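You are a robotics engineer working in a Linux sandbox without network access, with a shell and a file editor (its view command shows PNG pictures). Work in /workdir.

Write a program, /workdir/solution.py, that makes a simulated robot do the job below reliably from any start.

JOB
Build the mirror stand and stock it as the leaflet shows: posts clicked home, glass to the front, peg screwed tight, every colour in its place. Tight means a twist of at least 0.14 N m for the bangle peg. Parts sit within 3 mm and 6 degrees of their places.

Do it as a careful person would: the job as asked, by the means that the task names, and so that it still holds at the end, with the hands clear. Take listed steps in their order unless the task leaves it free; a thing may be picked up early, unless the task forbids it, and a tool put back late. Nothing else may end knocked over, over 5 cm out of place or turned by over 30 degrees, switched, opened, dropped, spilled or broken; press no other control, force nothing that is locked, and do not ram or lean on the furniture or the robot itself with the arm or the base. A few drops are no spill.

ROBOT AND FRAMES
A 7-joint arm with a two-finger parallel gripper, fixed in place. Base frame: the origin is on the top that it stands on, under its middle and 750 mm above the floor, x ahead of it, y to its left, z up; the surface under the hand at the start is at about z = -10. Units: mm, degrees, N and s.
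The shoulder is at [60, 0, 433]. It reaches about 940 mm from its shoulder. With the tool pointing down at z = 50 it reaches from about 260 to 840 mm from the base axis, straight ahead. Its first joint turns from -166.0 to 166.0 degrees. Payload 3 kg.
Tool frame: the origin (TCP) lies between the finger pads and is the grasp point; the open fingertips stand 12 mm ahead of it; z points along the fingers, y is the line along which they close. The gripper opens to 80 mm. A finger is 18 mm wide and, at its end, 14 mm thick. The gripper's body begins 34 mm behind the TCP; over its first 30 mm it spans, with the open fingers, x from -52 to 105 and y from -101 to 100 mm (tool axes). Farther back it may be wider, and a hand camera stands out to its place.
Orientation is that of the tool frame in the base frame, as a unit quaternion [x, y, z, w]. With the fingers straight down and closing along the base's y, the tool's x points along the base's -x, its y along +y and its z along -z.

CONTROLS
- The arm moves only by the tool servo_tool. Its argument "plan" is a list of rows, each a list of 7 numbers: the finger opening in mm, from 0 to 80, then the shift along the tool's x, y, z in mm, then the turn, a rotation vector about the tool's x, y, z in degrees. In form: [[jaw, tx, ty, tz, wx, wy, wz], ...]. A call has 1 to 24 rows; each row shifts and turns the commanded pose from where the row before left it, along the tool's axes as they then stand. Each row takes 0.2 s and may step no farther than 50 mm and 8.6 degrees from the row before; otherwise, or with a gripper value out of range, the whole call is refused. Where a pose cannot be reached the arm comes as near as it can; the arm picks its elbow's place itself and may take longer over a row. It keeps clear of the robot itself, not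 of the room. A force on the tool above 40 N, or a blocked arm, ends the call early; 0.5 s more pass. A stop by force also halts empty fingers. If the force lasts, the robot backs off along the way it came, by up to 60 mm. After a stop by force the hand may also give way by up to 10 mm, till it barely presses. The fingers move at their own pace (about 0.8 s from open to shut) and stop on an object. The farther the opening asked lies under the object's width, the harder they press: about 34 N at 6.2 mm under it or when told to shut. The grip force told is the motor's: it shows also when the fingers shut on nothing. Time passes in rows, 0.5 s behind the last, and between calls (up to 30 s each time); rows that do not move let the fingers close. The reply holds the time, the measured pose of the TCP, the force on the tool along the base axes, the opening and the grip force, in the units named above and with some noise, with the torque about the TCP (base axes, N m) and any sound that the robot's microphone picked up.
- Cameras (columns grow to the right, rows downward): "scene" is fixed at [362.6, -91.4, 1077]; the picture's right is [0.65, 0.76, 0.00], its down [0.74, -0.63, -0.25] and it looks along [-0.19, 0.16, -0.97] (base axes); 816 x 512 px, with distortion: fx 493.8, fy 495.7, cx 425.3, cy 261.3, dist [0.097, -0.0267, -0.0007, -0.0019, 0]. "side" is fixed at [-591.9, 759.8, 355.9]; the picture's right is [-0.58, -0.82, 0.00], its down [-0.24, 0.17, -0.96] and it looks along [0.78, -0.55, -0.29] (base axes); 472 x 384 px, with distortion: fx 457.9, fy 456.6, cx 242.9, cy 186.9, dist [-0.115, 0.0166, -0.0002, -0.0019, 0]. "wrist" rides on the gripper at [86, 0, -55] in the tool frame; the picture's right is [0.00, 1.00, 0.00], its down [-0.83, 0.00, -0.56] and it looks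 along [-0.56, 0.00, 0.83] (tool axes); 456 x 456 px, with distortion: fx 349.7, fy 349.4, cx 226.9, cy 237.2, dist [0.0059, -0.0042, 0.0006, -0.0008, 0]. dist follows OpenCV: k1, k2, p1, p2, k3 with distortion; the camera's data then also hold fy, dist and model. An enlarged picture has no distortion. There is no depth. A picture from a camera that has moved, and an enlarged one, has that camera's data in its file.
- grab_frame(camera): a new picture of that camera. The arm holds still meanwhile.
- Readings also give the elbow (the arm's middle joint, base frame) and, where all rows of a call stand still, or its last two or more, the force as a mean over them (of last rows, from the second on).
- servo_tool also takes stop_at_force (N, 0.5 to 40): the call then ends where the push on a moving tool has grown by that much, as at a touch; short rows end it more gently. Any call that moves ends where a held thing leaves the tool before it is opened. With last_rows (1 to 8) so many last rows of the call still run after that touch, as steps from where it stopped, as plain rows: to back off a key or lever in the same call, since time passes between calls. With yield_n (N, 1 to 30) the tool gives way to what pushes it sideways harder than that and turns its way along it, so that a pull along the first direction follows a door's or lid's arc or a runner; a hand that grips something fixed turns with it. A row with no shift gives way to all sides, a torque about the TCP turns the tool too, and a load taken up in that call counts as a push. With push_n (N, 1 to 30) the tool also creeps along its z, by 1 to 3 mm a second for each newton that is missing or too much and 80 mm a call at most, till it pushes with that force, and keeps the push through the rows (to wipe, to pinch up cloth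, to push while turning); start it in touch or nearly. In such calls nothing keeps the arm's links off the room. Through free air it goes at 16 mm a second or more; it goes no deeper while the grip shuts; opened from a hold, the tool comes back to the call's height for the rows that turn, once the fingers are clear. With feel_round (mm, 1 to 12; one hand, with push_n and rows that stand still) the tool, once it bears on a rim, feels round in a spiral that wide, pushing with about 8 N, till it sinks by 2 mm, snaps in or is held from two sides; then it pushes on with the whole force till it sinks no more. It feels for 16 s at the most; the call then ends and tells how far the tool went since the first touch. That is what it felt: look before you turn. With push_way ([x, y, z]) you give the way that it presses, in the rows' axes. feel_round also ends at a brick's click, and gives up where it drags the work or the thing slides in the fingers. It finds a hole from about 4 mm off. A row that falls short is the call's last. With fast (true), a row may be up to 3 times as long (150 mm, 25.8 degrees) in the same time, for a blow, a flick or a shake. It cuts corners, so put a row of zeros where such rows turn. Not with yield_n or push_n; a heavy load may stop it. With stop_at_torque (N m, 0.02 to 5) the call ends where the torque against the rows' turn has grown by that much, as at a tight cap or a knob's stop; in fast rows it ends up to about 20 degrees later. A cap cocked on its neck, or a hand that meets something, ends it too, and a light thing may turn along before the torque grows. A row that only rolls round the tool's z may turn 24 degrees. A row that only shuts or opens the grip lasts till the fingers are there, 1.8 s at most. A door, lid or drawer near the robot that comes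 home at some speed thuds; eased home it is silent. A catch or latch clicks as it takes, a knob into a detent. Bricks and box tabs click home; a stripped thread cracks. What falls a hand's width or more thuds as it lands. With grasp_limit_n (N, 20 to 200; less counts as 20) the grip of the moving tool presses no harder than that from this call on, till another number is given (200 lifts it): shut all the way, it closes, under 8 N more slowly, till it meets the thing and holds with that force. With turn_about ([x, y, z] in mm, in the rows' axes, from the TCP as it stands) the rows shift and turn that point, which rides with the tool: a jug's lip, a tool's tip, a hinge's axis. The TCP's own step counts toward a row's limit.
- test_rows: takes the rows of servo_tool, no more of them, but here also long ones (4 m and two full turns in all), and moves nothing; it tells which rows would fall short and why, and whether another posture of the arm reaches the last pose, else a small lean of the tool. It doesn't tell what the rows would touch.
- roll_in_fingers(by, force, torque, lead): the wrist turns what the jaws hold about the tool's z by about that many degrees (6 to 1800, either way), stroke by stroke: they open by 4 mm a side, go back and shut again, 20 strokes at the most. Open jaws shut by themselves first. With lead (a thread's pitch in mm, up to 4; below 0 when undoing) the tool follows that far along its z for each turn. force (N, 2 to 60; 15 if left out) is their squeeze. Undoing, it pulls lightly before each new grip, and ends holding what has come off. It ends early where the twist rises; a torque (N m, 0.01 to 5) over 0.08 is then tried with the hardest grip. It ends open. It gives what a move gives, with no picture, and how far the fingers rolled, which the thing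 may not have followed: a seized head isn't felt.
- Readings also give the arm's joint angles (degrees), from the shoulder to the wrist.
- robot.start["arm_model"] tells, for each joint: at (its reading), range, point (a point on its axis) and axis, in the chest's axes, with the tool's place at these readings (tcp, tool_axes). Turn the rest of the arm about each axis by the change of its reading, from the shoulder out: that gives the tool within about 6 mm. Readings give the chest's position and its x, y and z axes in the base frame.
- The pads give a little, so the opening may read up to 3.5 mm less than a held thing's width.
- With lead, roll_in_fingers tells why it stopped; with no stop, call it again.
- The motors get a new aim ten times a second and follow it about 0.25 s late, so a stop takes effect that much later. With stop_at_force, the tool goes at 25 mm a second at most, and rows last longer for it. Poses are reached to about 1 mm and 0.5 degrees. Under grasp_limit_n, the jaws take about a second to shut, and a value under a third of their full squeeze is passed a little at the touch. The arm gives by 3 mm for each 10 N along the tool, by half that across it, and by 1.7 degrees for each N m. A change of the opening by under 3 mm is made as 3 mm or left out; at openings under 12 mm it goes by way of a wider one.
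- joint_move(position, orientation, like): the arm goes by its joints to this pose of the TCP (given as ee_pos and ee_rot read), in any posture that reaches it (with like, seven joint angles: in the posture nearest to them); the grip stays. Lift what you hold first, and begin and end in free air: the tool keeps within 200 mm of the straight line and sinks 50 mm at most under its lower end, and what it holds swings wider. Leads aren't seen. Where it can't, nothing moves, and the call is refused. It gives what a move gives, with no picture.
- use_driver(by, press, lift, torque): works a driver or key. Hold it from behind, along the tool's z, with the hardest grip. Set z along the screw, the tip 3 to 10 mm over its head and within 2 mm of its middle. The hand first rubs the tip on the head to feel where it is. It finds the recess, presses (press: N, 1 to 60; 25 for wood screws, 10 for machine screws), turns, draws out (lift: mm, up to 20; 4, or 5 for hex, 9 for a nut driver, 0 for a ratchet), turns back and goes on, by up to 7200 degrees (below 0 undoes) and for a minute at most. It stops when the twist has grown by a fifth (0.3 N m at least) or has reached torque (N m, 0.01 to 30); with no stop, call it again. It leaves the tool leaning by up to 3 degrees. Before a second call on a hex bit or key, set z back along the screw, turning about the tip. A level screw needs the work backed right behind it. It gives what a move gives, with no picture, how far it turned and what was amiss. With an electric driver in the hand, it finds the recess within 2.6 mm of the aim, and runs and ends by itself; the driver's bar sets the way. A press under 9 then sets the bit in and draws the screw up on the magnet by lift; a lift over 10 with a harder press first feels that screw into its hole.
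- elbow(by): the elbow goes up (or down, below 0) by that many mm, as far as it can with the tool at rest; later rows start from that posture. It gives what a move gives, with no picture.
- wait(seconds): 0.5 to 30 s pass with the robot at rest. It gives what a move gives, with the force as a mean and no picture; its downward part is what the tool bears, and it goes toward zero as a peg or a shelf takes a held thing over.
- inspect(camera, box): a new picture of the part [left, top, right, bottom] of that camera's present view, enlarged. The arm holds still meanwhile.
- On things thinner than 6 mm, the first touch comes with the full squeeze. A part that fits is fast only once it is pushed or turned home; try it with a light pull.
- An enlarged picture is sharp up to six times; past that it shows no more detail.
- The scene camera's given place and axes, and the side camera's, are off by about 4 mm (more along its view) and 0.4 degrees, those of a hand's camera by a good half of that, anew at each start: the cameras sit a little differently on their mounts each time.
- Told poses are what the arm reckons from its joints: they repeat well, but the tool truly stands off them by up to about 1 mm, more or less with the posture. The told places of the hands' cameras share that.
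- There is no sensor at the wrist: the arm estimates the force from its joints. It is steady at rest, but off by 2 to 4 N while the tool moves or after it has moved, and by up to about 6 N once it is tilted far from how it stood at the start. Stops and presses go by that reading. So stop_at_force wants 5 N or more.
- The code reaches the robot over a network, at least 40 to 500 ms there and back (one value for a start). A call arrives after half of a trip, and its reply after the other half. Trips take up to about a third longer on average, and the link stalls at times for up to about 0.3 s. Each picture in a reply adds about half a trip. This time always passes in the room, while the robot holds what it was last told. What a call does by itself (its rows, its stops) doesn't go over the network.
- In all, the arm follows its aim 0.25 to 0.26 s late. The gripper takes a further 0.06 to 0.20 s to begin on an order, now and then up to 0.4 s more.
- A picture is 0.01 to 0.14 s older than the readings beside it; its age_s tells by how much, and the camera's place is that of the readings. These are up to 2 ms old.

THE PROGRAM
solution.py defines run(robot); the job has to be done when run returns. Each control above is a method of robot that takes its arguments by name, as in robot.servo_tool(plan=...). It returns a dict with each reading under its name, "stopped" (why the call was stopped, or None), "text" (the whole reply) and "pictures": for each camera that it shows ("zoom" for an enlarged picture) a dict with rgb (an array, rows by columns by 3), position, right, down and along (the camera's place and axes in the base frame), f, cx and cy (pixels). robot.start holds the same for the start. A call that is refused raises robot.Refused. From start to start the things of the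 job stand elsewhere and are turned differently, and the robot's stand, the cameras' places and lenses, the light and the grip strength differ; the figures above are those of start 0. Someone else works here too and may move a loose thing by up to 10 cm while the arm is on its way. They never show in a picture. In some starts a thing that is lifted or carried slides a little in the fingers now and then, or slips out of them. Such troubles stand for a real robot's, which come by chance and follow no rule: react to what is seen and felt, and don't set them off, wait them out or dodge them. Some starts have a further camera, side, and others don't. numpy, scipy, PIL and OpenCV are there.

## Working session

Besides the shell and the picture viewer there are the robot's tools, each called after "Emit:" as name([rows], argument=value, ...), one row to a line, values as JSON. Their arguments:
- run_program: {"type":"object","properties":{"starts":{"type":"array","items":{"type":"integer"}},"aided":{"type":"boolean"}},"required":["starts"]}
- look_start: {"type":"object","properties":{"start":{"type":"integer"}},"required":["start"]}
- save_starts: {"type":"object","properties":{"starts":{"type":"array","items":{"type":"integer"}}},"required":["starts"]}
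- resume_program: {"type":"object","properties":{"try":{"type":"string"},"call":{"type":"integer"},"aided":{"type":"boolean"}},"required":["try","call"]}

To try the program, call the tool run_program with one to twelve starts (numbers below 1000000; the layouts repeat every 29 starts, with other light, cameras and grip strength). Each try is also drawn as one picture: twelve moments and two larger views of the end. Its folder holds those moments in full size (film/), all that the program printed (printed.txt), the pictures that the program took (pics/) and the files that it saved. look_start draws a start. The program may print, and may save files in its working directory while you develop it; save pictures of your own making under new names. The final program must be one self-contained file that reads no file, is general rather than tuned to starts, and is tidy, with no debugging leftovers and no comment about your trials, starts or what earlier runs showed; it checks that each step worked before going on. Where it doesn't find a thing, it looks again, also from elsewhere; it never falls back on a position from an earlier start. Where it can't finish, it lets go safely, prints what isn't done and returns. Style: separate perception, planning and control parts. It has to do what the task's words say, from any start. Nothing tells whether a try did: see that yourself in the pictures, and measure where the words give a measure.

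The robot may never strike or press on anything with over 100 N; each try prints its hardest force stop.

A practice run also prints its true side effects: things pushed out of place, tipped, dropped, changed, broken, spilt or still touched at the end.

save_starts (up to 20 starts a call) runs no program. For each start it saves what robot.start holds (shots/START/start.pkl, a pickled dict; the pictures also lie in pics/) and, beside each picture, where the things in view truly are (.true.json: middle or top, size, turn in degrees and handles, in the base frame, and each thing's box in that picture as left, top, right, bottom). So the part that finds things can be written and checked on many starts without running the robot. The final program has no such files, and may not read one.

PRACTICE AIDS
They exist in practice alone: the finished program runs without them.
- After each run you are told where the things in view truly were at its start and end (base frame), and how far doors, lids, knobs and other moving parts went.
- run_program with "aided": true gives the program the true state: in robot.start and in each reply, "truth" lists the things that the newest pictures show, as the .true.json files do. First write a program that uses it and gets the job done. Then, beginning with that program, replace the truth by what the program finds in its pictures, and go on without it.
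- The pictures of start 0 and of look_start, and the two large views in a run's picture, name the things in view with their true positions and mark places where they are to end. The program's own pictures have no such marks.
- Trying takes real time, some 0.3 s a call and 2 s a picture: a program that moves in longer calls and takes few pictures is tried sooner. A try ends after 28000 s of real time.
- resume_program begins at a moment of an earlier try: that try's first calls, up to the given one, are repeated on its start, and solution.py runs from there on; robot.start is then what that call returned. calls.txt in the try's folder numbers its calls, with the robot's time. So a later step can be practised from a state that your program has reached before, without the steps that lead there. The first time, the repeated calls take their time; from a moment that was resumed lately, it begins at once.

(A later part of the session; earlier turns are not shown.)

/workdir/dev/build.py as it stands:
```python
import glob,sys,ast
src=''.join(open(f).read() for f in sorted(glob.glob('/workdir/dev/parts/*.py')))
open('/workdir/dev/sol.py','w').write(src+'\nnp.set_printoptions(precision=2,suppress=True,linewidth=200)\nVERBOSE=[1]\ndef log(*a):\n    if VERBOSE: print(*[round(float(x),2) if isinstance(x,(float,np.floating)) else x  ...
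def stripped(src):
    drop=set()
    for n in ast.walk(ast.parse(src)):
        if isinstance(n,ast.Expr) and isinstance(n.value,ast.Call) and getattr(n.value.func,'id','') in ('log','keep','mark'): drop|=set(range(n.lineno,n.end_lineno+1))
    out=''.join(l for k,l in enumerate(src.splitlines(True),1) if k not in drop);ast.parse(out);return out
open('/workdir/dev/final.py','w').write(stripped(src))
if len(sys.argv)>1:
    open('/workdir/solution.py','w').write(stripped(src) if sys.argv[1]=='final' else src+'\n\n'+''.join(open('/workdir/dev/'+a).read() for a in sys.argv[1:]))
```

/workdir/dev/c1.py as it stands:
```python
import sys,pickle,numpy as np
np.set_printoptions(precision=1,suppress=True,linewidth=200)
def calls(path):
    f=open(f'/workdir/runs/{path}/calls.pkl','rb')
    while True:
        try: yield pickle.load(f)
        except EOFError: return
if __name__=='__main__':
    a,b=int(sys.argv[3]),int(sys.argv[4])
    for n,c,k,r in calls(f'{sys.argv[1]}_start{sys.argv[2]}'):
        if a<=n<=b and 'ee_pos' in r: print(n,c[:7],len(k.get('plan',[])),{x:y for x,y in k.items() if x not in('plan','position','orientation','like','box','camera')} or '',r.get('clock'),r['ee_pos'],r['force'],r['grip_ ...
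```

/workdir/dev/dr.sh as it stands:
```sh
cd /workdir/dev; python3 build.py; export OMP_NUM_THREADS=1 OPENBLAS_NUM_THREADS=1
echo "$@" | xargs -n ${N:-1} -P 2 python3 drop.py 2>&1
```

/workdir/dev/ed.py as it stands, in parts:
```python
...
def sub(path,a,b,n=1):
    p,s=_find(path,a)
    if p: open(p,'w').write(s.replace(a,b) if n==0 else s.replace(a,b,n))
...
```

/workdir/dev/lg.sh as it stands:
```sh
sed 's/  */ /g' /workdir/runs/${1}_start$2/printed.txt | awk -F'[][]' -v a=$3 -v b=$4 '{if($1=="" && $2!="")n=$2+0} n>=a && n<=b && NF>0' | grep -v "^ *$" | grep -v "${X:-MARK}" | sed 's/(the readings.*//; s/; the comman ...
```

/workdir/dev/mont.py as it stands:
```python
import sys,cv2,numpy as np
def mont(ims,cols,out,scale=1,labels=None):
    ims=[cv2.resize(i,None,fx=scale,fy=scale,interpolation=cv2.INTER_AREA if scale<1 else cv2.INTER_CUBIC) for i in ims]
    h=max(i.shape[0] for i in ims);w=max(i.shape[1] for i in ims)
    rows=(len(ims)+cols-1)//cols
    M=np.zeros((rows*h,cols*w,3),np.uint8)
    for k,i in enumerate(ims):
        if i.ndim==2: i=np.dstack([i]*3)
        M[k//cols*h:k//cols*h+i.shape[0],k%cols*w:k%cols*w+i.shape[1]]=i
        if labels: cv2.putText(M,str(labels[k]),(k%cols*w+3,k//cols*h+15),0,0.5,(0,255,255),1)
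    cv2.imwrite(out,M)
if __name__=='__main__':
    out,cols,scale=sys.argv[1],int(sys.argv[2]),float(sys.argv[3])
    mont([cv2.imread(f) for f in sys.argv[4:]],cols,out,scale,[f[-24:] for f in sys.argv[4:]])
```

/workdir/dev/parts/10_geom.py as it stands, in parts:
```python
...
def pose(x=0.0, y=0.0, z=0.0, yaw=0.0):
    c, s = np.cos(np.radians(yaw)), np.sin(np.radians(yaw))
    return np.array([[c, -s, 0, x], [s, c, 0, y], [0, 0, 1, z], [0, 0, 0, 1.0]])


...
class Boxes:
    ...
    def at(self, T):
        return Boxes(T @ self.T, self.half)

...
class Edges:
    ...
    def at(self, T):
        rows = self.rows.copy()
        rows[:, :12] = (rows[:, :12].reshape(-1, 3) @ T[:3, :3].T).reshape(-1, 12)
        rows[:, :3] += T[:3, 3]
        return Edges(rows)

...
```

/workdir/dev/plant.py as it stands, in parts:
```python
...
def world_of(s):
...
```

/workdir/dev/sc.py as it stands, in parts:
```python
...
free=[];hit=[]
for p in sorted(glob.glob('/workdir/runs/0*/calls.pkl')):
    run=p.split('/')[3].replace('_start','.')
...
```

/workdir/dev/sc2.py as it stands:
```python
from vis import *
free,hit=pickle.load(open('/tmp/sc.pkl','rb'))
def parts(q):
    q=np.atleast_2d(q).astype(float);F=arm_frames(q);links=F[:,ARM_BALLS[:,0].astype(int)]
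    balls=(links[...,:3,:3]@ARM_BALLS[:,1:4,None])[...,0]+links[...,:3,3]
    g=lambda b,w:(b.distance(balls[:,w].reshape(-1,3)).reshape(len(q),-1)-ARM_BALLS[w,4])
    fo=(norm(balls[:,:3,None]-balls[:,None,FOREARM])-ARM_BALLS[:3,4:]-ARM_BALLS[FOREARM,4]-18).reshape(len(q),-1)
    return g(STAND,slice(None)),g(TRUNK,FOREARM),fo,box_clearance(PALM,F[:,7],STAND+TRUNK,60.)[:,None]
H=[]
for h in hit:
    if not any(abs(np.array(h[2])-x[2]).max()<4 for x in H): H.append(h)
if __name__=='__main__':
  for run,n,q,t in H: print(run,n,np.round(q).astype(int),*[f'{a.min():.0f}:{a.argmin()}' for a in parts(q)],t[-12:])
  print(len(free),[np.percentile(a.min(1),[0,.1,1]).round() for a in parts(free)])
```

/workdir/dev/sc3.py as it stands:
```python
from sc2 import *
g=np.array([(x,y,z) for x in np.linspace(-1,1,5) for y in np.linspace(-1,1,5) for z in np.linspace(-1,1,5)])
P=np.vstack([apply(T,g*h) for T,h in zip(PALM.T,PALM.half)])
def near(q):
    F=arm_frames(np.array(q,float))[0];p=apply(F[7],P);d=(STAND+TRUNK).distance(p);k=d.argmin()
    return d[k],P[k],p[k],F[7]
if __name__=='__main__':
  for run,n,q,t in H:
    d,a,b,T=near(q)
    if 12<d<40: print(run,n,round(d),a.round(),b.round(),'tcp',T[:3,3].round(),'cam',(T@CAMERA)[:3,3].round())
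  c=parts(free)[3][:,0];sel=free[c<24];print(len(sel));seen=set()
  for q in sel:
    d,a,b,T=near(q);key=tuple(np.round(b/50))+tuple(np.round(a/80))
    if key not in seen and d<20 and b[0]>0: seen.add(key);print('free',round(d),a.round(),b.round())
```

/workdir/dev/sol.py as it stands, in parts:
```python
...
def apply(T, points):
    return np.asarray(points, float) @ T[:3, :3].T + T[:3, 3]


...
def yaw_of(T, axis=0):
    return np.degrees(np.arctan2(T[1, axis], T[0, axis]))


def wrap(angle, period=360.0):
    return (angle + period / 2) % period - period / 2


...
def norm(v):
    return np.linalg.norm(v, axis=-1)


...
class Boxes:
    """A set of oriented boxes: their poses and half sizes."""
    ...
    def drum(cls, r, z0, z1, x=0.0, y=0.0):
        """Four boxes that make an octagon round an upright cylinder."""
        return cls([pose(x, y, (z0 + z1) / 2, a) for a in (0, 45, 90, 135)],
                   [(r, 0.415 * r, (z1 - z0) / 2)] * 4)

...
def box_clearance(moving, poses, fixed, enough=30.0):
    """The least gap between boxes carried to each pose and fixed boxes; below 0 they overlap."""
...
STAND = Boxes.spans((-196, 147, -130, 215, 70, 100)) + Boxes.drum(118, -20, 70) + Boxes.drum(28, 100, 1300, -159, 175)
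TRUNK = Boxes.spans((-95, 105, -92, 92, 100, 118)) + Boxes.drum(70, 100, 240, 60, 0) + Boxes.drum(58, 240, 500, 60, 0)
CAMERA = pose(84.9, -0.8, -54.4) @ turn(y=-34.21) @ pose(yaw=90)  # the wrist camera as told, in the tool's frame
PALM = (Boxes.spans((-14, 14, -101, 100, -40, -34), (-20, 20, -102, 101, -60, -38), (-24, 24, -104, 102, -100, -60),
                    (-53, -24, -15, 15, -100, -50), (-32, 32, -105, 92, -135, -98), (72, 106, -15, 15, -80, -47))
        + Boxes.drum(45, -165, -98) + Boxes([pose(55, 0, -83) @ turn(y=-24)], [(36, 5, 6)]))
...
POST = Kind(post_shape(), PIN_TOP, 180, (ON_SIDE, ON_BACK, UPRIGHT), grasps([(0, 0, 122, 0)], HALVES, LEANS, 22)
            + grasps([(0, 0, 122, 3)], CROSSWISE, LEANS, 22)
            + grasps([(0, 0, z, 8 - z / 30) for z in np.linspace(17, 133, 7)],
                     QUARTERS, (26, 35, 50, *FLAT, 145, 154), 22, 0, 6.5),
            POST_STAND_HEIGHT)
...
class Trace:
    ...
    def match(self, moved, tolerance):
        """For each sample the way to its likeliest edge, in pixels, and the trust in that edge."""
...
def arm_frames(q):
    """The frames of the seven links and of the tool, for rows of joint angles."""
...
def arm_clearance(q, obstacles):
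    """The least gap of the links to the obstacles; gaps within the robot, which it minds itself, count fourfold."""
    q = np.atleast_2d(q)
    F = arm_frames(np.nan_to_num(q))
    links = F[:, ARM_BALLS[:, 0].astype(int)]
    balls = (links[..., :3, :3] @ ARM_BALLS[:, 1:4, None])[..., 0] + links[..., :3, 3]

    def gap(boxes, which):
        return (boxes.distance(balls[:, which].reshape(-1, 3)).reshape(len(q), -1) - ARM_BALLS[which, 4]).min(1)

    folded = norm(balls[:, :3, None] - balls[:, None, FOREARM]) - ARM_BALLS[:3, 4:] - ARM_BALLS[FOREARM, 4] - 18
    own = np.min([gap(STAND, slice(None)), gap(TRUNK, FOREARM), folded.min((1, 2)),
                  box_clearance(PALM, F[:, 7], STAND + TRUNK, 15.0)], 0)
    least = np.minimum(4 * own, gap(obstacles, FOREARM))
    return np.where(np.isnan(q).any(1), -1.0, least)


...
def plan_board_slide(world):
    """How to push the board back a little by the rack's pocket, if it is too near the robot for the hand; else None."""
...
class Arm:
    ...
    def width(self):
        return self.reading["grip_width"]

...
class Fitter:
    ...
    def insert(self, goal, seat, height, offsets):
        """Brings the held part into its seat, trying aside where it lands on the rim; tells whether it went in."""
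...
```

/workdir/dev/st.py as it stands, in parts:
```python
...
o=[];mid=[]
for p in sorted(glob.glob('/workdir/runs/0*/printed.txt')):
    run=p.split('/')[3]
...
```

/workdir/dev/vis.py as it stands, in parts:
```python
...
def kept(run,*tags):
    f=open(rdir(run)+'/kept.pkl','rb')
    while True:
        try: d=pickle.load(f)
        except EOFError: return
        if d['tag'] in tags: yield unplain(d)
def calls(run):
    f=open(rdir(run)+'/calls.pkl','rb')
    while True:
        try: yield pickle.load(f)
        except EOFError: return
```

```bash
cd /workdir/dev; cat > sc4.py <<'EOF'
from sc3 import *
F=arm_frames(free.astype(float))[:,7];c=box_clearance(PALM,F,Boxes.drum(70,100,500,60,0),60.);F=F[c<55];print(len(F))
cam=P[:,0]>60
for lab,m in (('cam',cam),('body',~cam)):
  p=(F[:,None,:3,:3]@P[m][None,:,:,None])[...,0]+F[:,None,:3,3];r=norm(p[...,:2]-(60,0));z=p[...,2]
  print(lab,*[f"{lo}:{np.sort(np.where((z>lo)&(z<=lo+15),r,999).min(1))[[0,4,15]].round().astype(int)}" for lo in range(100,330,15)])
for run,n,q,t in H:
    d,a,b,T=near(q)
    if 12<d<40: c=apply(T,(89,0,-63));print(f"{norm(b[:2]-(60,0)):.0f}@{b[2]:.0f}({norm(c[:2]-(60,0)):.0f}@{c[2]:.0f})",end=' ')
c=F[:,:3,:3]@(89,0,-63)+F[:,:3,3];r=norm(c[:,:2]-(60,0));print();print(*[f"{lo}:{np.sort(np.where((c[:,2]>lo)&(c[:,2]<=lo+15),r,999))[[0,4,15]].round().astype(int)}" for lo in range(100,300,15)])
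EOF
python3 sc4.py
```

```text
1239
cam 100:[ 93 106 110] 115:[ 97 105 110] 130:[ 97 104 108] 145:[ 97 104 105] 160:[ 97  99 104] 175:[93 96 99] 190:[92 93 96] 205:[91 93 96] 220:[89 92 97] 235:[ 84 100 106] 250:[ 82  96 104] 265:[ 92 103 112] 280:[ 87 102 117] 295:[ 95 115 223] 310:[115 190 999] 325:[117 204 999]
body 100:[ 96  99 102] 115:[ 96  99 101] 130:[ 96  98 101] 145:[ 97  98 101] 160:[ 97  98 102] 175:[93 97 98] 190:[95 96 98] 205:[95 95 96] 220:[92 95 96] 235:[92 94 95] 250:[91 94 96] 265:[88 94 96] 280:[88 93 96] 295:[88 94 98] 310:[91 94 98] 325:[ 94  98 105]
104@193(126@176) 105@212(121@197) 105@205(123@190) 101@157(230@159) 101@208(124@194) 106@140(124@156) 98@174(121@190) 100@178(122@194) 102@144(125@160) 98@202(120@185) 99@203(120@187) 99@212(123@197) 95@220(114@204) 94@224(116@208) 93@216(115@199) 99@208(119@191) 97@185(115@201) 101@182(116@198) 
100:[122 131 141] 115:[119 127 132] 130:[128 136 148] 145:[120 128 133] 160:[121 124 127] 175:[117 122 125] 190:[112 115 120] 205:[111 113 126] 220:[125 130 139] 235:[106 121 145] 250:[120 129 199] 265:[111 130 189] 280:[109 131 999] 295:[134 245 999]
```

```bash
cd /workdir/dev; grep -n "def drum" -A8 parts/10_geom.py; python3 - <<'EOF'
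from ed import *
sub('20','''CAMERA = pose(84.9''','''GUARD = Boxes.drum(103, 100, 230, 60, 0) + Boxes.drum(90, 230, 500, 60, 0)  # the robot keeps its hand out of this
CAMERA = pose(84.9''')
sub('50','box_clearance(PALM, F[:, 7], STAND + TRUNK, 15.0)','box_clearance(PALM, F[:, 7], STAND + GUARD, 15.0)')
EOF
python3 build.py; python3 - <<'EOF'
import sys;sys.path.insert(0,'/workdir/dev')
from sc2 import *
print([int(arm_clearance(np.array(h[2]),STAND.at(pose(z=-999)))[0]/4) for h in H])
EOF
sed -n '/^def stations/,/^def present_seat/p' parts/52_plan2.py; grep -n "def world_of" -A12 plant.py
```

```text
122:    def drum(cls, r, z0, z1, x=0.0, y=0.0):
123-        """Four boxes that make an octagon round an upright cylinder."""
124-        return cls([pose(x, y, (z0 + z1) / 2, a) for a in (0, 45, 90, 135)],
125-                   [(r, 0.415 * r, (z1 - z0) / 2)] * 4)
126-
127-    def __add__(self, other):
128-        return Boxes(np.concatenate([self.T, other.T]), np.concatenate([self.half, other.half]))
129-
130-    def __getitem__(self, which):
[-1, 4, 6, 5, -3, -9, 0, -2, -1, 0, 6, -10, -5, -8, -1, -6, -6, -8, -8, -9, -15, -4, -6, -4]
def stations(world, part, seat, options, taking):
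    """The grasps with which a part can be taken from a seat, or let go there."""
    obstacles = world.obstacles(part)
    others = (obstacles + STAND).within(seat.T[:3, 3], 400)
    own = part.kind.shape.boxes.at(seat.T)
    found = []
    if swept_clearance(own, [pose()], UP * (seat.entry + HOVER), STAND)[0] < 2:
        return found
    if part.T is None:  # it is in the hand, so the fingers are known to fit it
        own = own.grown(-1.9)
    for width in {g.width for g in options}:
        group = np.array([g for g in options if g.width == width])
        tools = np.array([seat.T @ g.T for g in group])
        k = (tools[:, 2, 2] < 0.15) & (abs(tools[:, 2, 1]) < 0.4)
        group, tools = group[k], tools[k]
        costs, heights, openings = finger_room(tools, width, seat, taking, own, others, world.fixtures() + STAND)
        for opening in np.unique(openings[np.isfinite(costs)]):
            k = np.flatnonzero(np.isfinite(costs) & (openings == opening))
            at, rise = shifted(tools[k], UP * heights[k, None]), UP * (seat.entry + HOVER - heights[k, None])
            ways = free_ways(at, PALM + finger_boxes(opening), own, others)
            free = ~np.isnan(ways[:, 0]) & (swept_clearance(PALM + finger_boxes(width), at, rise, others) > 0.5)
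            if free.any():
                k, at, rise, ways = k[free], at[free], rise[free], ways[free]
                q, extra = postures_through(at, (ways * BACK, rise), obstacles)
                extra += costs[k] + 3 * abs(at[:, 2, 1])
                extra += [g.cost / 2 + world.mistrust(T) for g, T in zip(group[k], at)]
                if taking:
                    eyes = shifted(at, ways * BACK) @ CAMERA[:, 3]
                    extra += [3 * ramp(part.kind.shape.hidden(seat.T, eye[:3], others), 0.45, 0.8) for eye in eyes]
                elif seat.entry:
                    extra += [3 * DETOUR * g.shaky for g in group[k]]
                found += [Station(*row) for row in zip(group[k], at, heights[k], openings[k], ways, q, extra)
                          if np.isfinite(row[-1])]
    return found


def postures_through(tools, shifts, obstacles):
    """Postures at the tool poses from which the arm can also go by each of the shifts, and their costs."""
    ends = [tools] + [shifted(tools, by) for by in shifts]
    best, cost = np.full((len(tools), 7), np.nan), np.full(len(tools), np.inf)
    k = np.arange(len(tools))
    for lead in ends:
        seed, least = postures(lead[k], obstacles)
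        k, seed, least = k[np.isfinite(least)], seed[np.isfinite(least)], least[np.isfinite(least)]
        if len(k):
            qs = [solve_joints(end[k], seed) for end in ends]
            costs = [np.where(arm_clearance(q, obstacles) > 5, posture_cost(q), np.inf) for q in qs]
            trial = np.max([least] + costs, 0)
            better = trial < cost[k]
            best[k[better]], cost[k[better]] = qs[0][better], trial[better]
            k = k[trial > least + 1]
        if not len(k):
            break
    return best, cost


def cheapest_pair(takes, gives):
    cheapest = {s.grasp.family: s for s in sorted(gives, key=lambda s: -s.cost)}
    pairs = [(a.cost + cheapest[a.grasp.family].cost, a, cheapest[a.grasp.family])
             for a in takes if a.grasp.family in cheapest]
    return min(pairs, key=first, default=(np.inf, None, None))


def related(kind, found):
    families = {s.grasp.family for s in found}
    return [g for g in kind.grasps if g.family in families]


def present_seat(world, part, T):
11:def world_of(s):
12-    if '/' in str(s):
13-        a,b=map(int,s.split('/'));W=world_of(a);M=world_of(b).board@inv(W.board)
14-        for T in [W.board,W.room,W.parts_tray,W.stock_tray,W.leaflet]+[p.T for p in W.parts.values()]: T[:]=M@T
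15-        return W
16-    s=int(s)
17-    if s>39:
18-        W=world_of(s%29);A={t['name']:t['centre'] for t in truth(s%29) if 'post' not in t['name']};B={t['name']:t['centre'] for t in truth(s) if t['name'] in A}
19-        a,b=np.array([A[n] for n in B]),np.array(list(B.values()));u,v=(x[:,0]-x[:,0].mean()+1j*(x[:,1]-x[:,1].mean()) for x in (a,b))
20-        M=pose(*b.mean(0),np.degrees(np.angle((v*u.conj()).sum())))@pose(*-a.mean(0));W.resid=norm(apply(M,a)-b).max()
21-        for T in [W.board,W.room,W.parts_tray,W.stock_tray,W.leaflet]+[p.T for p in W.parts.values()]: T[:]=M@T
22-        return W
23-    W=World();T=truth(s);d={t['name']:t for t in T};z=d['mirror']['foot_top_z'][0]
```

```bash
cd /workdir/dev; time bash dr.sh 59.237 59.238 59.232 59.236 59.234 59.239 59.240 59.241 50.220 50.222 49.216 49.206
```

```text
Traceback (most recent call last):
  File "/workdir/dev/drop.py", line 39, in <module>
    W=world_of(a);sl=plan_board_slide(W);o=[]
  File "/workdir/dev/plant.py", line 16, in world_of
    s=int(s)
ValueError: invalid literal for int() with base 10: '59.238'
Traceback (most recent call last):
  File "/workdir/dev/drop.py", line 39, in <module>
    W=world_of(a);sl=plan_board_slide(W);o=[]
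  File "/workdir/dev/plant.py", line 16, in world_of
    s=int(s)
ValueError: invalid literal for int() with base 10: '59.237'
Traceback (most recent call last):
  File "/workdir/dev/drop.py", line 39, in <module>
    W=world_of(a);sl=plan_board_slide(W);o=[]
  File "/workdir/dev/plant.py", line 16, in world_of
    s=int(s)
ValueError: invalid literal for int() with base 10: '59.232'
Traceback (most recent call last):
  File "/workdir/dev/drop.py", line 39, in <module>
    W=world_of(a);sl=plan_board_slide(W);o=[]
  File "/workdir/dev/plant.py", line 16, in world_of
    s=int(s)
ValueError: invalid literal for int() with base 10: '59.236'
Traceback (most recent call last):
  File "/workdir/dev/drop.py", line 39, in <module>
    W=world_of(a);sl=plan_board_slide(W);o=[]
  File "/workdir/dev/plant.py", line 16, in world_of
    s=int(s)
ValueError: invalid literal for int() with base 10: '59.234'
Traceback (most recent call last):
  File "/workdir/dev/drop.py", line 39, in <module>
    W=world_of(a);sl=plan_board_slide(W);o=[]
  File "/workdir/dev/plant.py", line 16, in world_of
    s=int(s)
ValueError: invalid literal for int() with base 10: '59.239'
Traceback (most recent call last):
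  File "/workdir/dev/drop.py", line 39, in <module>
    W=world_of(a);sl=plan_board_slide(W);o=[]
  File "/workdir/dev/plant.py", line 16, in world_of
    s=int(s)
ValueError: invalid literal for int() with base 10: '59.240'
Traceback (most recent call last):
  File "/workdir/dev/drop.py", line 39, in <module>
    W=world_of(a);sl=plan_board_slide(W);o=[]
  File "/workdir/dev/plant.py", line 16, in world_of
    s=int(s)
ValueError: invalid literal for int() with base 10: '59.241'
Traceback (most recent call last):
  File "/workdir/dev/drop.py", line 39, in <module>
    W=world_of(a);sl=plan_board_slide(W);o=[]
  File "/workdir/dev/plant.py", line 16, in world_of
    s=int(s)
ValueError: invalid literal for int() with base 10: '50.220'
Traceback (most recent call last):
  File "/workdir/dev/drop.py", line 39, in <module>
    W=world_of(a);sl=plan_board_slide(W);o=[]
  File "/workdir/dev/plant.py", line 16, in world_of
    s=int(s)
ValueError: invalid literal for int() with base 10: '50.222'
Traceback (most recent call last):
  File "/workdir/dev/drop.py", line 39, in <module>
    W=world_of(a);sl=plan_board_slide(W);o=[]
  File "/workdir/dev/plant.py", line 16, in world_of
    s=int(s)
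ValueError: invalid literal for int() with base 10: '49.216'
Traceback (most recent call last):
  File "/workdir/dev/drop.py", line 39, in <module>
    W=world_of(a);sl=plan_board_slide(W);o=[]
  File "/workdir/dev/plant.py", line 16, in world_of
    s=int(s)
ValueError: invalid literal for int() with base 10: '49.206'
real	0m5.683s
user	0m10.262s
sys	0m0.767s
```

```bash
cd /workdir/dev; python3 - <<'EOF'
s=open('drop.py').read()
s=s.replace("W=world_of(a);sl=plan_board_slide(W);o=[]","W=next(kept(a,'mark'))['world'] if '.' in a else world_of(a);sl=None if '.' in a else plan_board_slide(W);o=[]")
open('drop.py','w').write(s)
EOF
time bash dr.sh 59.237 59.238 59.232 59.236 59.234 59.239 59.240 59.241 50.220 50.222 49.216 49.206 2>&1 | tail -14 | cut -c1-200
```

```text
59.237 up:banpe lay:blabr
59.238 tray21 Slide45
59.232
59.234 lay:banpe up:banpe lay:blabr
59.239 ora11/l30 up:blabr
59.240 lay:banpe up:banpe
59.241
50.220
50.222 top9/l50 tray21 lay:blabr
49.216 tray160 top9/l50
49.206
59.236 tray30(151s) lay:blabr
real	3m12.406s
user	6m5.795s
sys	0m1.443s
```

```bash
cd /workdir/dev; bash lg.sh 059 233 118 150 | cut -c1-170; python3 c1.py 059 233 126 140 | cut -c1-120
```

```text
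[120] board 0.85 [-0.11 0.29 -0. ] -0.14
[121] check first post 0.7 0.82 [ 0.24 -0.01 0.73] [-0.05 -0.22 -0.37]
[121] placed first post True 0.73 0.44
[121] == second post 0.15 0.06 lean 0.0 [ 0. 0. 125.] h 0.0 [109.7 27.38 -3.32 135.52 0. 17.39 -12.2 ] [ 62.18 16.81 -0. 158.23 0. 4.96 -69.93]
[125] check second post 0.65 0.82 [-1.35 -0.17 -0.03] [-0.29 0.48 -2.26]
[131] at grasp False [-0.03 0.8 -0.04] [-0.32 0.17 0.29]
[132] grip 22.0 22 34.3 [-0.12 0.72 0.9 ]
[133] TRUE MOVE mirror [41.0, 478.0, 62.0] [51.0, 451.0, 83.0] 13 tcp [-76.8, 478.1, 167.1]
[133] TRUE MOVE top rail [-117.0, 382.0, 14.0] [-125.0, 387.0, 42.0] 13 tcp [-76.8, 478.1, 167.1]
[133] TRUE MOVE bangle peg [-8.0, 367.0, 26.0] [-17.0, 362.0, 37.0] 13 tcp [-76.8, 478.1, 167.1]
[134] held 0.79 [-0.51 -0.05 -0.9 ] [-0.04 -0.24 -0.03]
[134] carry True 0
[136] TRUE SLIDE grooved post [-7.77 0.07 -0.49]
[136] TRUE MOVE mirror [51.0, 451.0, 83.0] [80.0, 456.0, 62.0] 3 tcp [217.0, 326.2, 174.6]
[136] TRUE MOVE top rail [-125.0, 387.0, 42.0] [-22.0, 321.0, 10.0] 2 tcp [217.0, 326.2, 174.6]
[136] TRUE MOVE bangle peg [-17.0, 362.0, 37.0] [88.0, 372.0, 26.0] 0 tcp [217.0, 326.2, 174.6]
[138] board 0.83 [-0.7 -0.37 0. ] 0.17
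[139] held 0.67 [-0.31 -0.02 -0.94] [-0.01 -8.82 0.08]
[139] carry True 0
[142] board 0.81 [ 0.11 -0.07 -0. ] 0.05
[143] held 0.79 [ 0.27 -0.03 -0.22] [-0.03 0.07 0.05]
[146] above [-0.58 0.1 14.57] [-0.22 0.26 -0.33] [0.7 0.6 1.6]
[147] sink False [ 0.53 -0.45 5.06] [0.8 1. 1.6]
[148] sink False [ 0.43 -0.36 2.96] [0.6 0.9 0.7]
[149] < servo_tool {'heard': 'snap'} 
[149] pressed [ 0.03 -0.16 0.96] [-1.7 0.1 2.2] snap
126 servo_t 1  215.1 [-76.3, 479.1, 184.8] [0.9, 1.3, 0.9] 40.1   
127 servo_t 8 {'stop_at_force': 9} 217.3 [-75.9, 479.4, 149.0] [0.2, -0.5, 1.4] 40.1   
128 servo_t 1  218.2 [-75.9, 479.1, 156.1] [-0.2, 0.1, -0.5] 40.1   
129 servo_t 1  219.0 [-76.0, 479.1, 153.8] [0.8, 0.6, 0.6] 40.1   
130 servo_t 1  219.8 [-75.8, 479.3, 150.9] [0.4, 1.5, 0.9] 40.1   
131 servo_t 9 {'stop_at_force': 9} 222.2 [-76.8, 478.3, 125.0] [0.1, 1.0, 0.6] 40.1   
132 servo_t 3  223.7 [-76.9, 478.3, 125.1] [-0.1, 0.6, 1.0] 22.0   
133 servo_t 5  225.3 [-76.8, 478.1, 167.1] [0.6, 0.5, -4.7] 22.0   
136 servo_t 24  231.9 [217.0, 326.2, 174.6] [-0.5, 0.1, 0.3] 22.0   
137 servo_t 2  233.0 [233.6, 328.3, 158.7] [-0.5, -0.5, -0.5] 22.0   
```

```bash
cd /workdir/dev; cat > lf2.py <<'EOF'
from vis import *
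import re,collections
D=collections.defaultdict(list)
for p in sorted(glob.glob('/workdir/runs/0*/calls.pkl')):
    run=p.split('/')[3].replace('_start','.')
    if int(run[:3])<30: continue
    L=open(p.replace('calls.pkl','printed.txt')).read().splitlines();name=None;G={}
    for l in L:
        if m:=re.match(r'\[\d+\] == ([a-z ]+?) [\d]',l): name=m[1]
        if m:=re.match(r'\[(\d+)\] grip ',l): G[int(m[1])]=name
    C={n:(c,r) for n,c,k,r in calls(run)}
    for n,name in G.items():
        if n+1 in C and name and 'ee_pos' in C[n+1][1] and C[n+1][1]['grip_width']<C[n][1]['grip_width']+2:
            a,b=C[n][1],C[n+1][1];t0={t['name']:t for t in a.get('truth',[])}
            mv=max([0]+[t['centre'][2]-t0[t['name']]['centre'][2] for t in b.get('truth',[]) if t['name'] in t0 and t['name']!=name and 'post' not in t['name']])
            D[name.split()[-1]].append((round(b['force'][2],1),round(b['force'][2]-a['force'][2],1),mv,run,n))
for k,v in D.items():
    f=np.array([x[:2] for x in v]);print(k,len(v),np.percentile(f[:,0],[1,10,50,90]).round(1),sorted(v)[:3],'| moved',[x for x in v if x[2]>2][:5])
EOF
python3 lf2.py | cut -c1-420
```

```text
post 235 [-4.4 -2.6 -1.   0.5] [(-5.1, -4.0, 0, '049.218', 133), (-4.7, -5.7, 28.0, '059.233', 132), (-4.5, -2.7, 0, '038.25', 110)] | moved [(-4.7, -5.7, 28.0, '059.233', 132)]
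mirror 117 [-4.7 -3.9 -2.2 -1.1] [(-4.7, -5.6, 0, '054.208', 167), (-4.7, -5.0, 0, '054.218', 163), (-4.6, -6.5, 0, '049.208', 167)] | moved []
rail 112 [-3.2 -2.3 -0.9  0.5] [(-3.7, -2.4, 0, '048.101', 178), (-3.2, -3.4, 0, '054.208', 196), (-3.0, -3.6, 0, '032.4', 203)] | moved []
peg 174 [-4.3 -2.9 -1.3  0.6] [(-4.6, -1.5, 0, '045.25', 249), (-4.4, -1.8, 0, '049.208', 284), (-4.3, -2.9, 0, '054.208', 252)] | moved []
holder 111 [-3.8 -3.1 -1.3  0.3] [(-3.8, -3.8, 0, '045.5', 346), (-3.8, -3.3, 0, '049.218', 338), (-3.6, -7.5, 0, '050.229', 463)] | moved []
rack 107 [-4.2 -2.7 -1.1  0.5] [(-4.7, -5.0, 0, '054.218', 315), (-4.2, -6.8, 0, '049.218', 302), (-4.0, -4.4, 0, '045.1', 344)] | moved []
lipstick 426 [-3.6 -2.4 -0.7  0.8] [(-4.7, -4.0, 0, '032.20', 456), (-4.4, -4.5, 0, '054.218', 460), (-4.2, -4.6, 0, '054.218', 424)] | moved []
polish 203 [-3.9 -2.5 -1.   0.7] [(-4.4, -2.7, 0, '046.8', 617), (-4.0, -1.1, 0, '038.20', 1058), (-3.9, 1.4, 0, '032.20', 524)] | moved []
bangle 99 [-4.  -2.7 -1.1  0.4] [(-4.4, -1.5, 0, '046.20', 868), (-4.0, -4.9, 0, '049.218', 581), (-3.7, -2.9, 0, '049.209', 532)] | moved []
brush 220 [-3.4 -2.2 -0.8  1. ] [(-3.5, -2.9, 0, '046.20', 894), (-3.5, -2.4, 0, '054.208', 776), (-3.4, -4.8, 0, '049.218', 648)] | moved []
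```

```bash
cd /workdir/dev; cat > py.py <<'EOF'
from vis import *
R=[]
for p in sorted(glob.glob('/workdir/runs/0*/kept.pkl')):
    run=p.split('/')[3].replace('_start','.')
    if int(run[:3])<47: continue
    f=open(p,'rb');W=None
    while True:
        try: d=pickle.load(f)
        except EOFError: break
        if d['tag']=='mark': W=d['world']
        if d['tag']=='check' and 'post' in d['name'] and W:
            tr=W['f']['parts_tray']
            if norm(d['T'][:2,3]-tr[:2,3])>110: continue
            ts=[t for t in d['truth'] if 'post' in t['name']]
            if not ts: continue
            t=min(ts,key=lambda t:norm(t['centre'][:2]-d['T'][:2,3]));y=[v for k,v in t.items() if 'turn' in k or 'yaw' in k][0]
            R.append((run,d['n'],wrap(yaw_of(d['T'])-y,90),wrap(yaw_of(d['T0'])-y,90),wrap(yaw_of(tr)-y,90),norm(apply(d['T'],POST.middle)[:2]-t['centre'][:2]),norm(apply(d['T0'],POST.middle)[:2]-t['centre'][:2]),np.degrees(np.arccos(min(1,d['T'][2,2])))))
        if d['tag']=='check' and d['name']=='mirror': break
A=np.array([r[2:] for r in R]);print(len(A));print(np.percentile(abs(A),[50,90,97,100],axis=0).round(2))
for r in R:
    if abs(r[2])>1.3 or r[7]>1.2 or r[0]=='059.233': print(r[:2],np.round(r[2:],1))
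EOF
python3 py.py
```

```text
144
[[0.4  0.52 0.27 1.2  0.77 0.16]
 [1.34 1.25 0.52 1.92 1.34 0.37]
 [2.95 1.6  0.64 2.32 1.69 0.49]
 [4.31 2.23 0.68 2.44 2.47 1.06]]
('047.118', 130) [-3.   0.1  0.3  1.5  1.   0.4]
('047.140', 123) [-1.9 -1.  -0.5  0.4  0.4  0.2]
('048.204', 134) [-3.1 -0.6  0.3  1.8  1.2  0.2]
('049.207', 96) [-1.6 -0.5 -0.4  0.9  0.5  0.2]
('050.219', 85) [3.4 0.5 0.4 1.1 0.7 0.6]
('050.223', 124) [-1.8  0.2  0.3  0.6  0.5  0.2]
('050.228', 102) [-1.5 -1.5 -0.5  1.6  1.4  0.4]
('054.202', 93) [-2.7 -1.8  0.1  1.2  0.4  0.1]
('054.306', 121) [1.6 0.4 0.3 0.3 0.1 0.2]
('059.233', 97) [-1.9  0.   0.2  2.2  1.6  0.1]
('059.233', 125) [-4.3 -2.1  0.2  1.6  2.   1.1]
('059.234', 98) [-1.7  0.1  0.2  1.5  1.5  0. ]
('059.235', 98) [-1.4 -1.2  0.4  1.8  0.7  0.1]
('059.240', 118) [-3.1 -0.  -0.5  1.7  1.   0.1]
('059.240', 146) [-2.7 -0.7 -0.5  1.1  0.8  0.2]
```

```bash
cd /workdir/dev && wc -l parts/*.py && cat cfg.json && cat parts/62_eyes.py
```

```text
   274 parts/10_geom.py
   533 parts/20_kit.py
   418 parts/30_view.py
    49 parts/32_layout.py
   178 parts/34_finder.py
   124 parts/50_plan.py
   465 parts/52_plan2.py
   200 parts/54_slide.py
   158 parts/60_control.py
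   235 parts/62_eyes.py
   316 parts/64_hand.py
   115 parts/70_job.py
  3065 total
{"aided":1,"setbacks":8}


SEARCH_STOPS = [(0, 0, 0), (330, 60, 0), (500, -150, 0), (0, -220, 0), (-500, -150, 0), (-330, 60, 0)]  # from the board


class Scout:
    """Moves the arm about in free air and keeps the world up to date with what the cameras show."""

    def __init__(self, arm, world):
        self.arm, self.world = arm, world
        self.load = Boxes()  # what the hand holds, in the tool's frame
        self.target = None  # where the tool was last sent

    def travel(self, q, onward=()):
        """Brings the tool to where a posture has it, with the arm so that it can go on to the further poses."""
        arm, world = self.arm, self.world
        hand = PALM + finger_boxes(max(arm.jaw, arm.width))
        ends = [arm_frames(q)[0, 7], *onward]
        self.target, planned = ends[-1], solve_joints(ends[-1][None], q)[0]
        for attempt in range(6):
            path = plan_path(world, arm.joints, q, hand, self.load)
            if path is None:
                keep('nopath', world=world, a=arm.joints, b=q, hand=hand, load=self.load)
                raise Setback("there is no free way for the arm")
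            tools = [*arm_frames(path[::2])[:, 7], *ends]
            if attempt:
                if all((arm.swing if roomy else arm.follow)(leg) for leg, roomy in legs(world, path, hand + self.load)):
                    break
                log('off the path', arm.joints)
            elif comes_through(world, arm.joints, tools, planned) and arm.reaches(tools):
                if arm.follow(path) and comes_through(world, arm.joints, ends, planned):
                    return
        log('by joints', q, arm.joints)
        if apart(arm.told, ends[0])[0] > 8 or (onward and not arm.reaches(onward)):
            raise Setback("the arm does not reach there")

    def look_round(self, points, distance, count, margin, slant=25.0, ignore=()):
        """Pictures of some points from several sides."""
        views = []
        for _ in range(count):
            q = plan_view(self.world, self.arm.joints, points, distance, [v.T for v in views], slant, self.load, ignore)
            if q is not None:
                self.travel(q)
                if self.arm.jaw < 80 and not len(self.load.T):
                    self.arm.set_jaw(80)
                views.append(self.arm.look(points, margin))
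                views[-1].blinds += self.load.at(views[-1].tool)
        if not views:
            raise Setback("there is no place to look from")
        return views

    def withdraw(self):
        """Takes the hand up and clear of everything."""
        return self.world.board is None or bool(self.look_over(self.world.board[:3, 3], 1))

    def find_layout(self):
        """Finds the board and the trays roughly, with the arm held high at one heading after another."""
        arm, world = self.arm, self.world
        arm.move(raised(arm.tool, max(0.0, 400 - arm.tool[2, 3])))
        table = TableMap()
        side = np.sign(arm.tool[1, 3]) or 1
        for heading in (85, 30, -30, -85, 0):
            arm.take_posture(np.array([side * heading, -20, 0, 120, 0, 102, 0.0]))
            for camera in ("scene", "wrist"):
                table.add(arm.overview(camera))
            poses, shown = table.layout()
            log('layout', shown)
            if shown > 0.7:
                break
        if shown < 0.4:
            raise Setback("the board and the trays are not to be seen")
        world.board, world.parts_tray, world.stock_tray = poses
        world.room = world.board.copy()

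    def measure_board(self):
        """Finds the board exactly, and calibrates the arm and its camera on it."""
        arm, world = self.arm, self.world
        points = apply(world.board, [(x, y, 0) for x in (-170, 0, 170) for y in (-75, 0, 75)])
        for distance in (300, 360):
            views = self.look_round(points, distance, 6, 25)
            fingers = [arm.look(apply(arm.tool, [(0, side * 45, 2)]), 24) for side in (-1, 1)]
            for view in fingers:
                view.blinds = Boxes()
            keep('calibration', views=views, fingers=fingers, board=world.board)
            calibration, world.board = calibrate(views, fingers, world.board)
            if calibration is not None:
                break
        else:
            raise Setback("the board does not show clearly")
        arm.calibration, arm.cast = calibration, np.median([view.white[1:] for view in views], 0)
        for view in views:
            calibration.place(view)
        log('board', world.board[:3, 3], yaw_of(world.board))
        world.room = world.board.copy()
        for tray in (world.parts_tray, world.stock_tray):
            tray[2, 3] = world.table + TRAY_FLOOR
        return views

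    def look_over(self, centre, count=3):
        """Wide pictures of the table round a point."""
        points = disc_grid(160, 110) + (*centre[:2], self.world.table + 36)
        return self.look_round(points, 400, count, 150, 20)

    def measure_tray(self, rough, shape):
        views = []
        for _ in range(2):
            views += self.look_over(rough[:3, 3])
            score, tray = locate_tray(views, shape, rough)
            log('tray', score)
            if score > LIKELY:
                return tray, views
        raise Setback("a tray does not show clearly")

    def measure_leaflet(self, views):
        """Finds the leaflet; as long as it is not found, all the room where it may stand is avoided."""
        world = self.world
        points = apply(world.board @ LEAFLET_PLACE, [(x, -40, z) for x in (0, 125, 250) for z in (40, 120)])
        for _ in range(2):
            views += self.look_round(points, 400, 1, 200, 45)
            score, leaflet = locate_leaflet(views, world)
            log('leaflet', score)
            if score > SURE:
                world.leaflet = leaflet
                return

    def survey(self):
        """Finds the board, the leaflet, the trays and the parts that show plainly."""
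        world = self.world
        self.find_layout()
        views = self.measure_board()
        self.measure_leaflet(views)
        world.stock_tray, stock_views = self.measure_tray(world.stock_tray, STOCK_TRAY)
        world.parts_tray, parts_views = self.measure_tray(world.parts_tray, PARTS_TRAY)
        views += stock_views + parts_views
        keep('survey', views=views, world=world)
        for part in world.parts.values():
            part.last_place = (world.parts_tray if part.kind in (POST, MIRROR, RAIL, PEG) else world.stock_tray)[:3, 3]
            self.spot(part, views, part.last_place, SURE)
        return True

    def spot(self, part, views, centre, least, radius=330):
        """Takes a part's pose from the views if it shows well enough; gives the best sighting anyway."""
        score, T = locate(views, self.world, part, centre, radius)
        log('spot', part.name, score, None if T is None else np.array([apply(T, part.kind.middle), T[:3, 2]]).ravel())
        if score > least:
            part.T = T
        return score, T

    def review(self, views):
        """Brings the trays and the loose parts that some views show up to date."""
        world = self.world
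        for tray, shape in ((world.parts_tray, PARTS_TRAY), (world.stock_tray, STOCK_TRAY)):
            tray[:] = relocate_tray(views, shape, tray)
        for part in world.parts.values():
            if part.T is not None and not part.placed:
                part.last_place, part.T = part.middle, relocate(views, world, part)

    def find_lost(self):
        """Searches for every part whose place is not known: round where it was last, then all over the table."""
        world = self.world
        stops = apply(world.board, SEARCH_STOPS)
        while lost := [part for part in world.parts.values() if part.T is None]:
            part = lost[0]
            centres = [part.last_place] + sorted(stops, key=lambda stop: norm(stop - part.last_place))
            for least, centre in itertools.product((SURE, LIKELY), centres):
                views = self.look_over(centre)
                keep('search', views=views, world=world, name=part.name)
                self.review(views)
                score, T = self.spot(part, views, centre, SURE)
                if part.T is None and score > 0.3:
                    views += self.look_round(part.kind.shape.boxes.at(T).corners(), 260, 2, 45)
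                    self.spot(part, views, apply(T, part.kind.middle), least, 100)
                for other in lost[1:]:
                    if other.T is None:
                        self.spot(other, views, centre, SURE)
                if part.T is not None:
                    break
            else:
                raise DeadEnd(f"the {part.name} is not to be found")

    def track_board(self, part):
        """Brings the board's pose up to date if the camera faces a part's seat; tells whether it showed from here."""
        world, boxes = self.world, part.kind.shape.boxes
        points = apply(world.seat(part).T, boxes.corners() * (1, 1, 0))
        view = self.arm.look(points, 70)
        if view.inside(view.project(points)).mean() < 0.25:
            return False
        blinds = world.loose_on_board() + (Boxes() if part.T is None else boxes.at(part.T))
        board, score = fit_board([view], world, (blinds + self.load.at(view.tool)).grown(1.0), points.mean(0))
        log('board', score, board[:3, 3] - world.board[:3, 3], yaw_of(inv(world.board) @ board))
        keep('seat', view=view, T=board, T0=world.board, blinds=blinds, shape=world.assembly())
        if score > 0.45:
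            world.move_board(board)
        else:
            self.find_board()
        return score > 0.45

    def find_board(self):
        """Brings the board's pose up to date by wide views, even if it has slid far."""
        world = self.world
        views = self.look_round(BOARD.boxes.at(world.board).corners(), 340, 3, 110)
        board, score = fit_board(views, world, world.loose_on_board().grown(1.0), world.board[:3, 3], 120, 36)
        log('board again', score, board[:3, 3] - world.board[:3, 3], yaw_of(inv(world.board) @ board))
        if score > 0.4:
            world.move_board(board)

    def check(self, part, seat=None):
        """Takes a part's pose from a close look, from elsewhere if it is hidden here; tells whether it is there."""
        shape, blinds = part.kind.shape, self.world.obstacles(part).grown(-0.5)
        corners = shape.boxes.at(part.T).corners()
        if shape.hidden(part.T, (self.arm.tool @ CAMERA)[:3, 3], blinds) < 0.75:
            view = self.arm.look(corners)
        else:
            log('hidden', part.name)
            view = self.look_round(corners, 220, 1, 8, ignore=[part])[0]
        T = fit_closely(view, part, blinds, seat)
        if T is None:
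            part.missed_at.append(part.middle)
            part.lose()
        part.T = T
        return T is not None

    def inspect_work(self):
        """Looks at the board from several sides; a part that is not in its place any more counts as lost."""
        world = self.world
        placed = [part for part in world.parts.values() if part.placed]
        views = self.look_round(np.array([part.middle for part in placed]), 340, 3, 70, 35, placed)
        board, score = fit_board(views, world, world.loose_on_board().grown(1.0), world.board[:3, 3])
        if score > 0.4:
            world.move_board(board)
        keep('final', views=views, world=world)
        for part in placed:
            if part.kind not in (POST, PEG, RACK, HOLDER) and relocate(views, world, part, 0.3) is None:
                part.lose()
        return True
```

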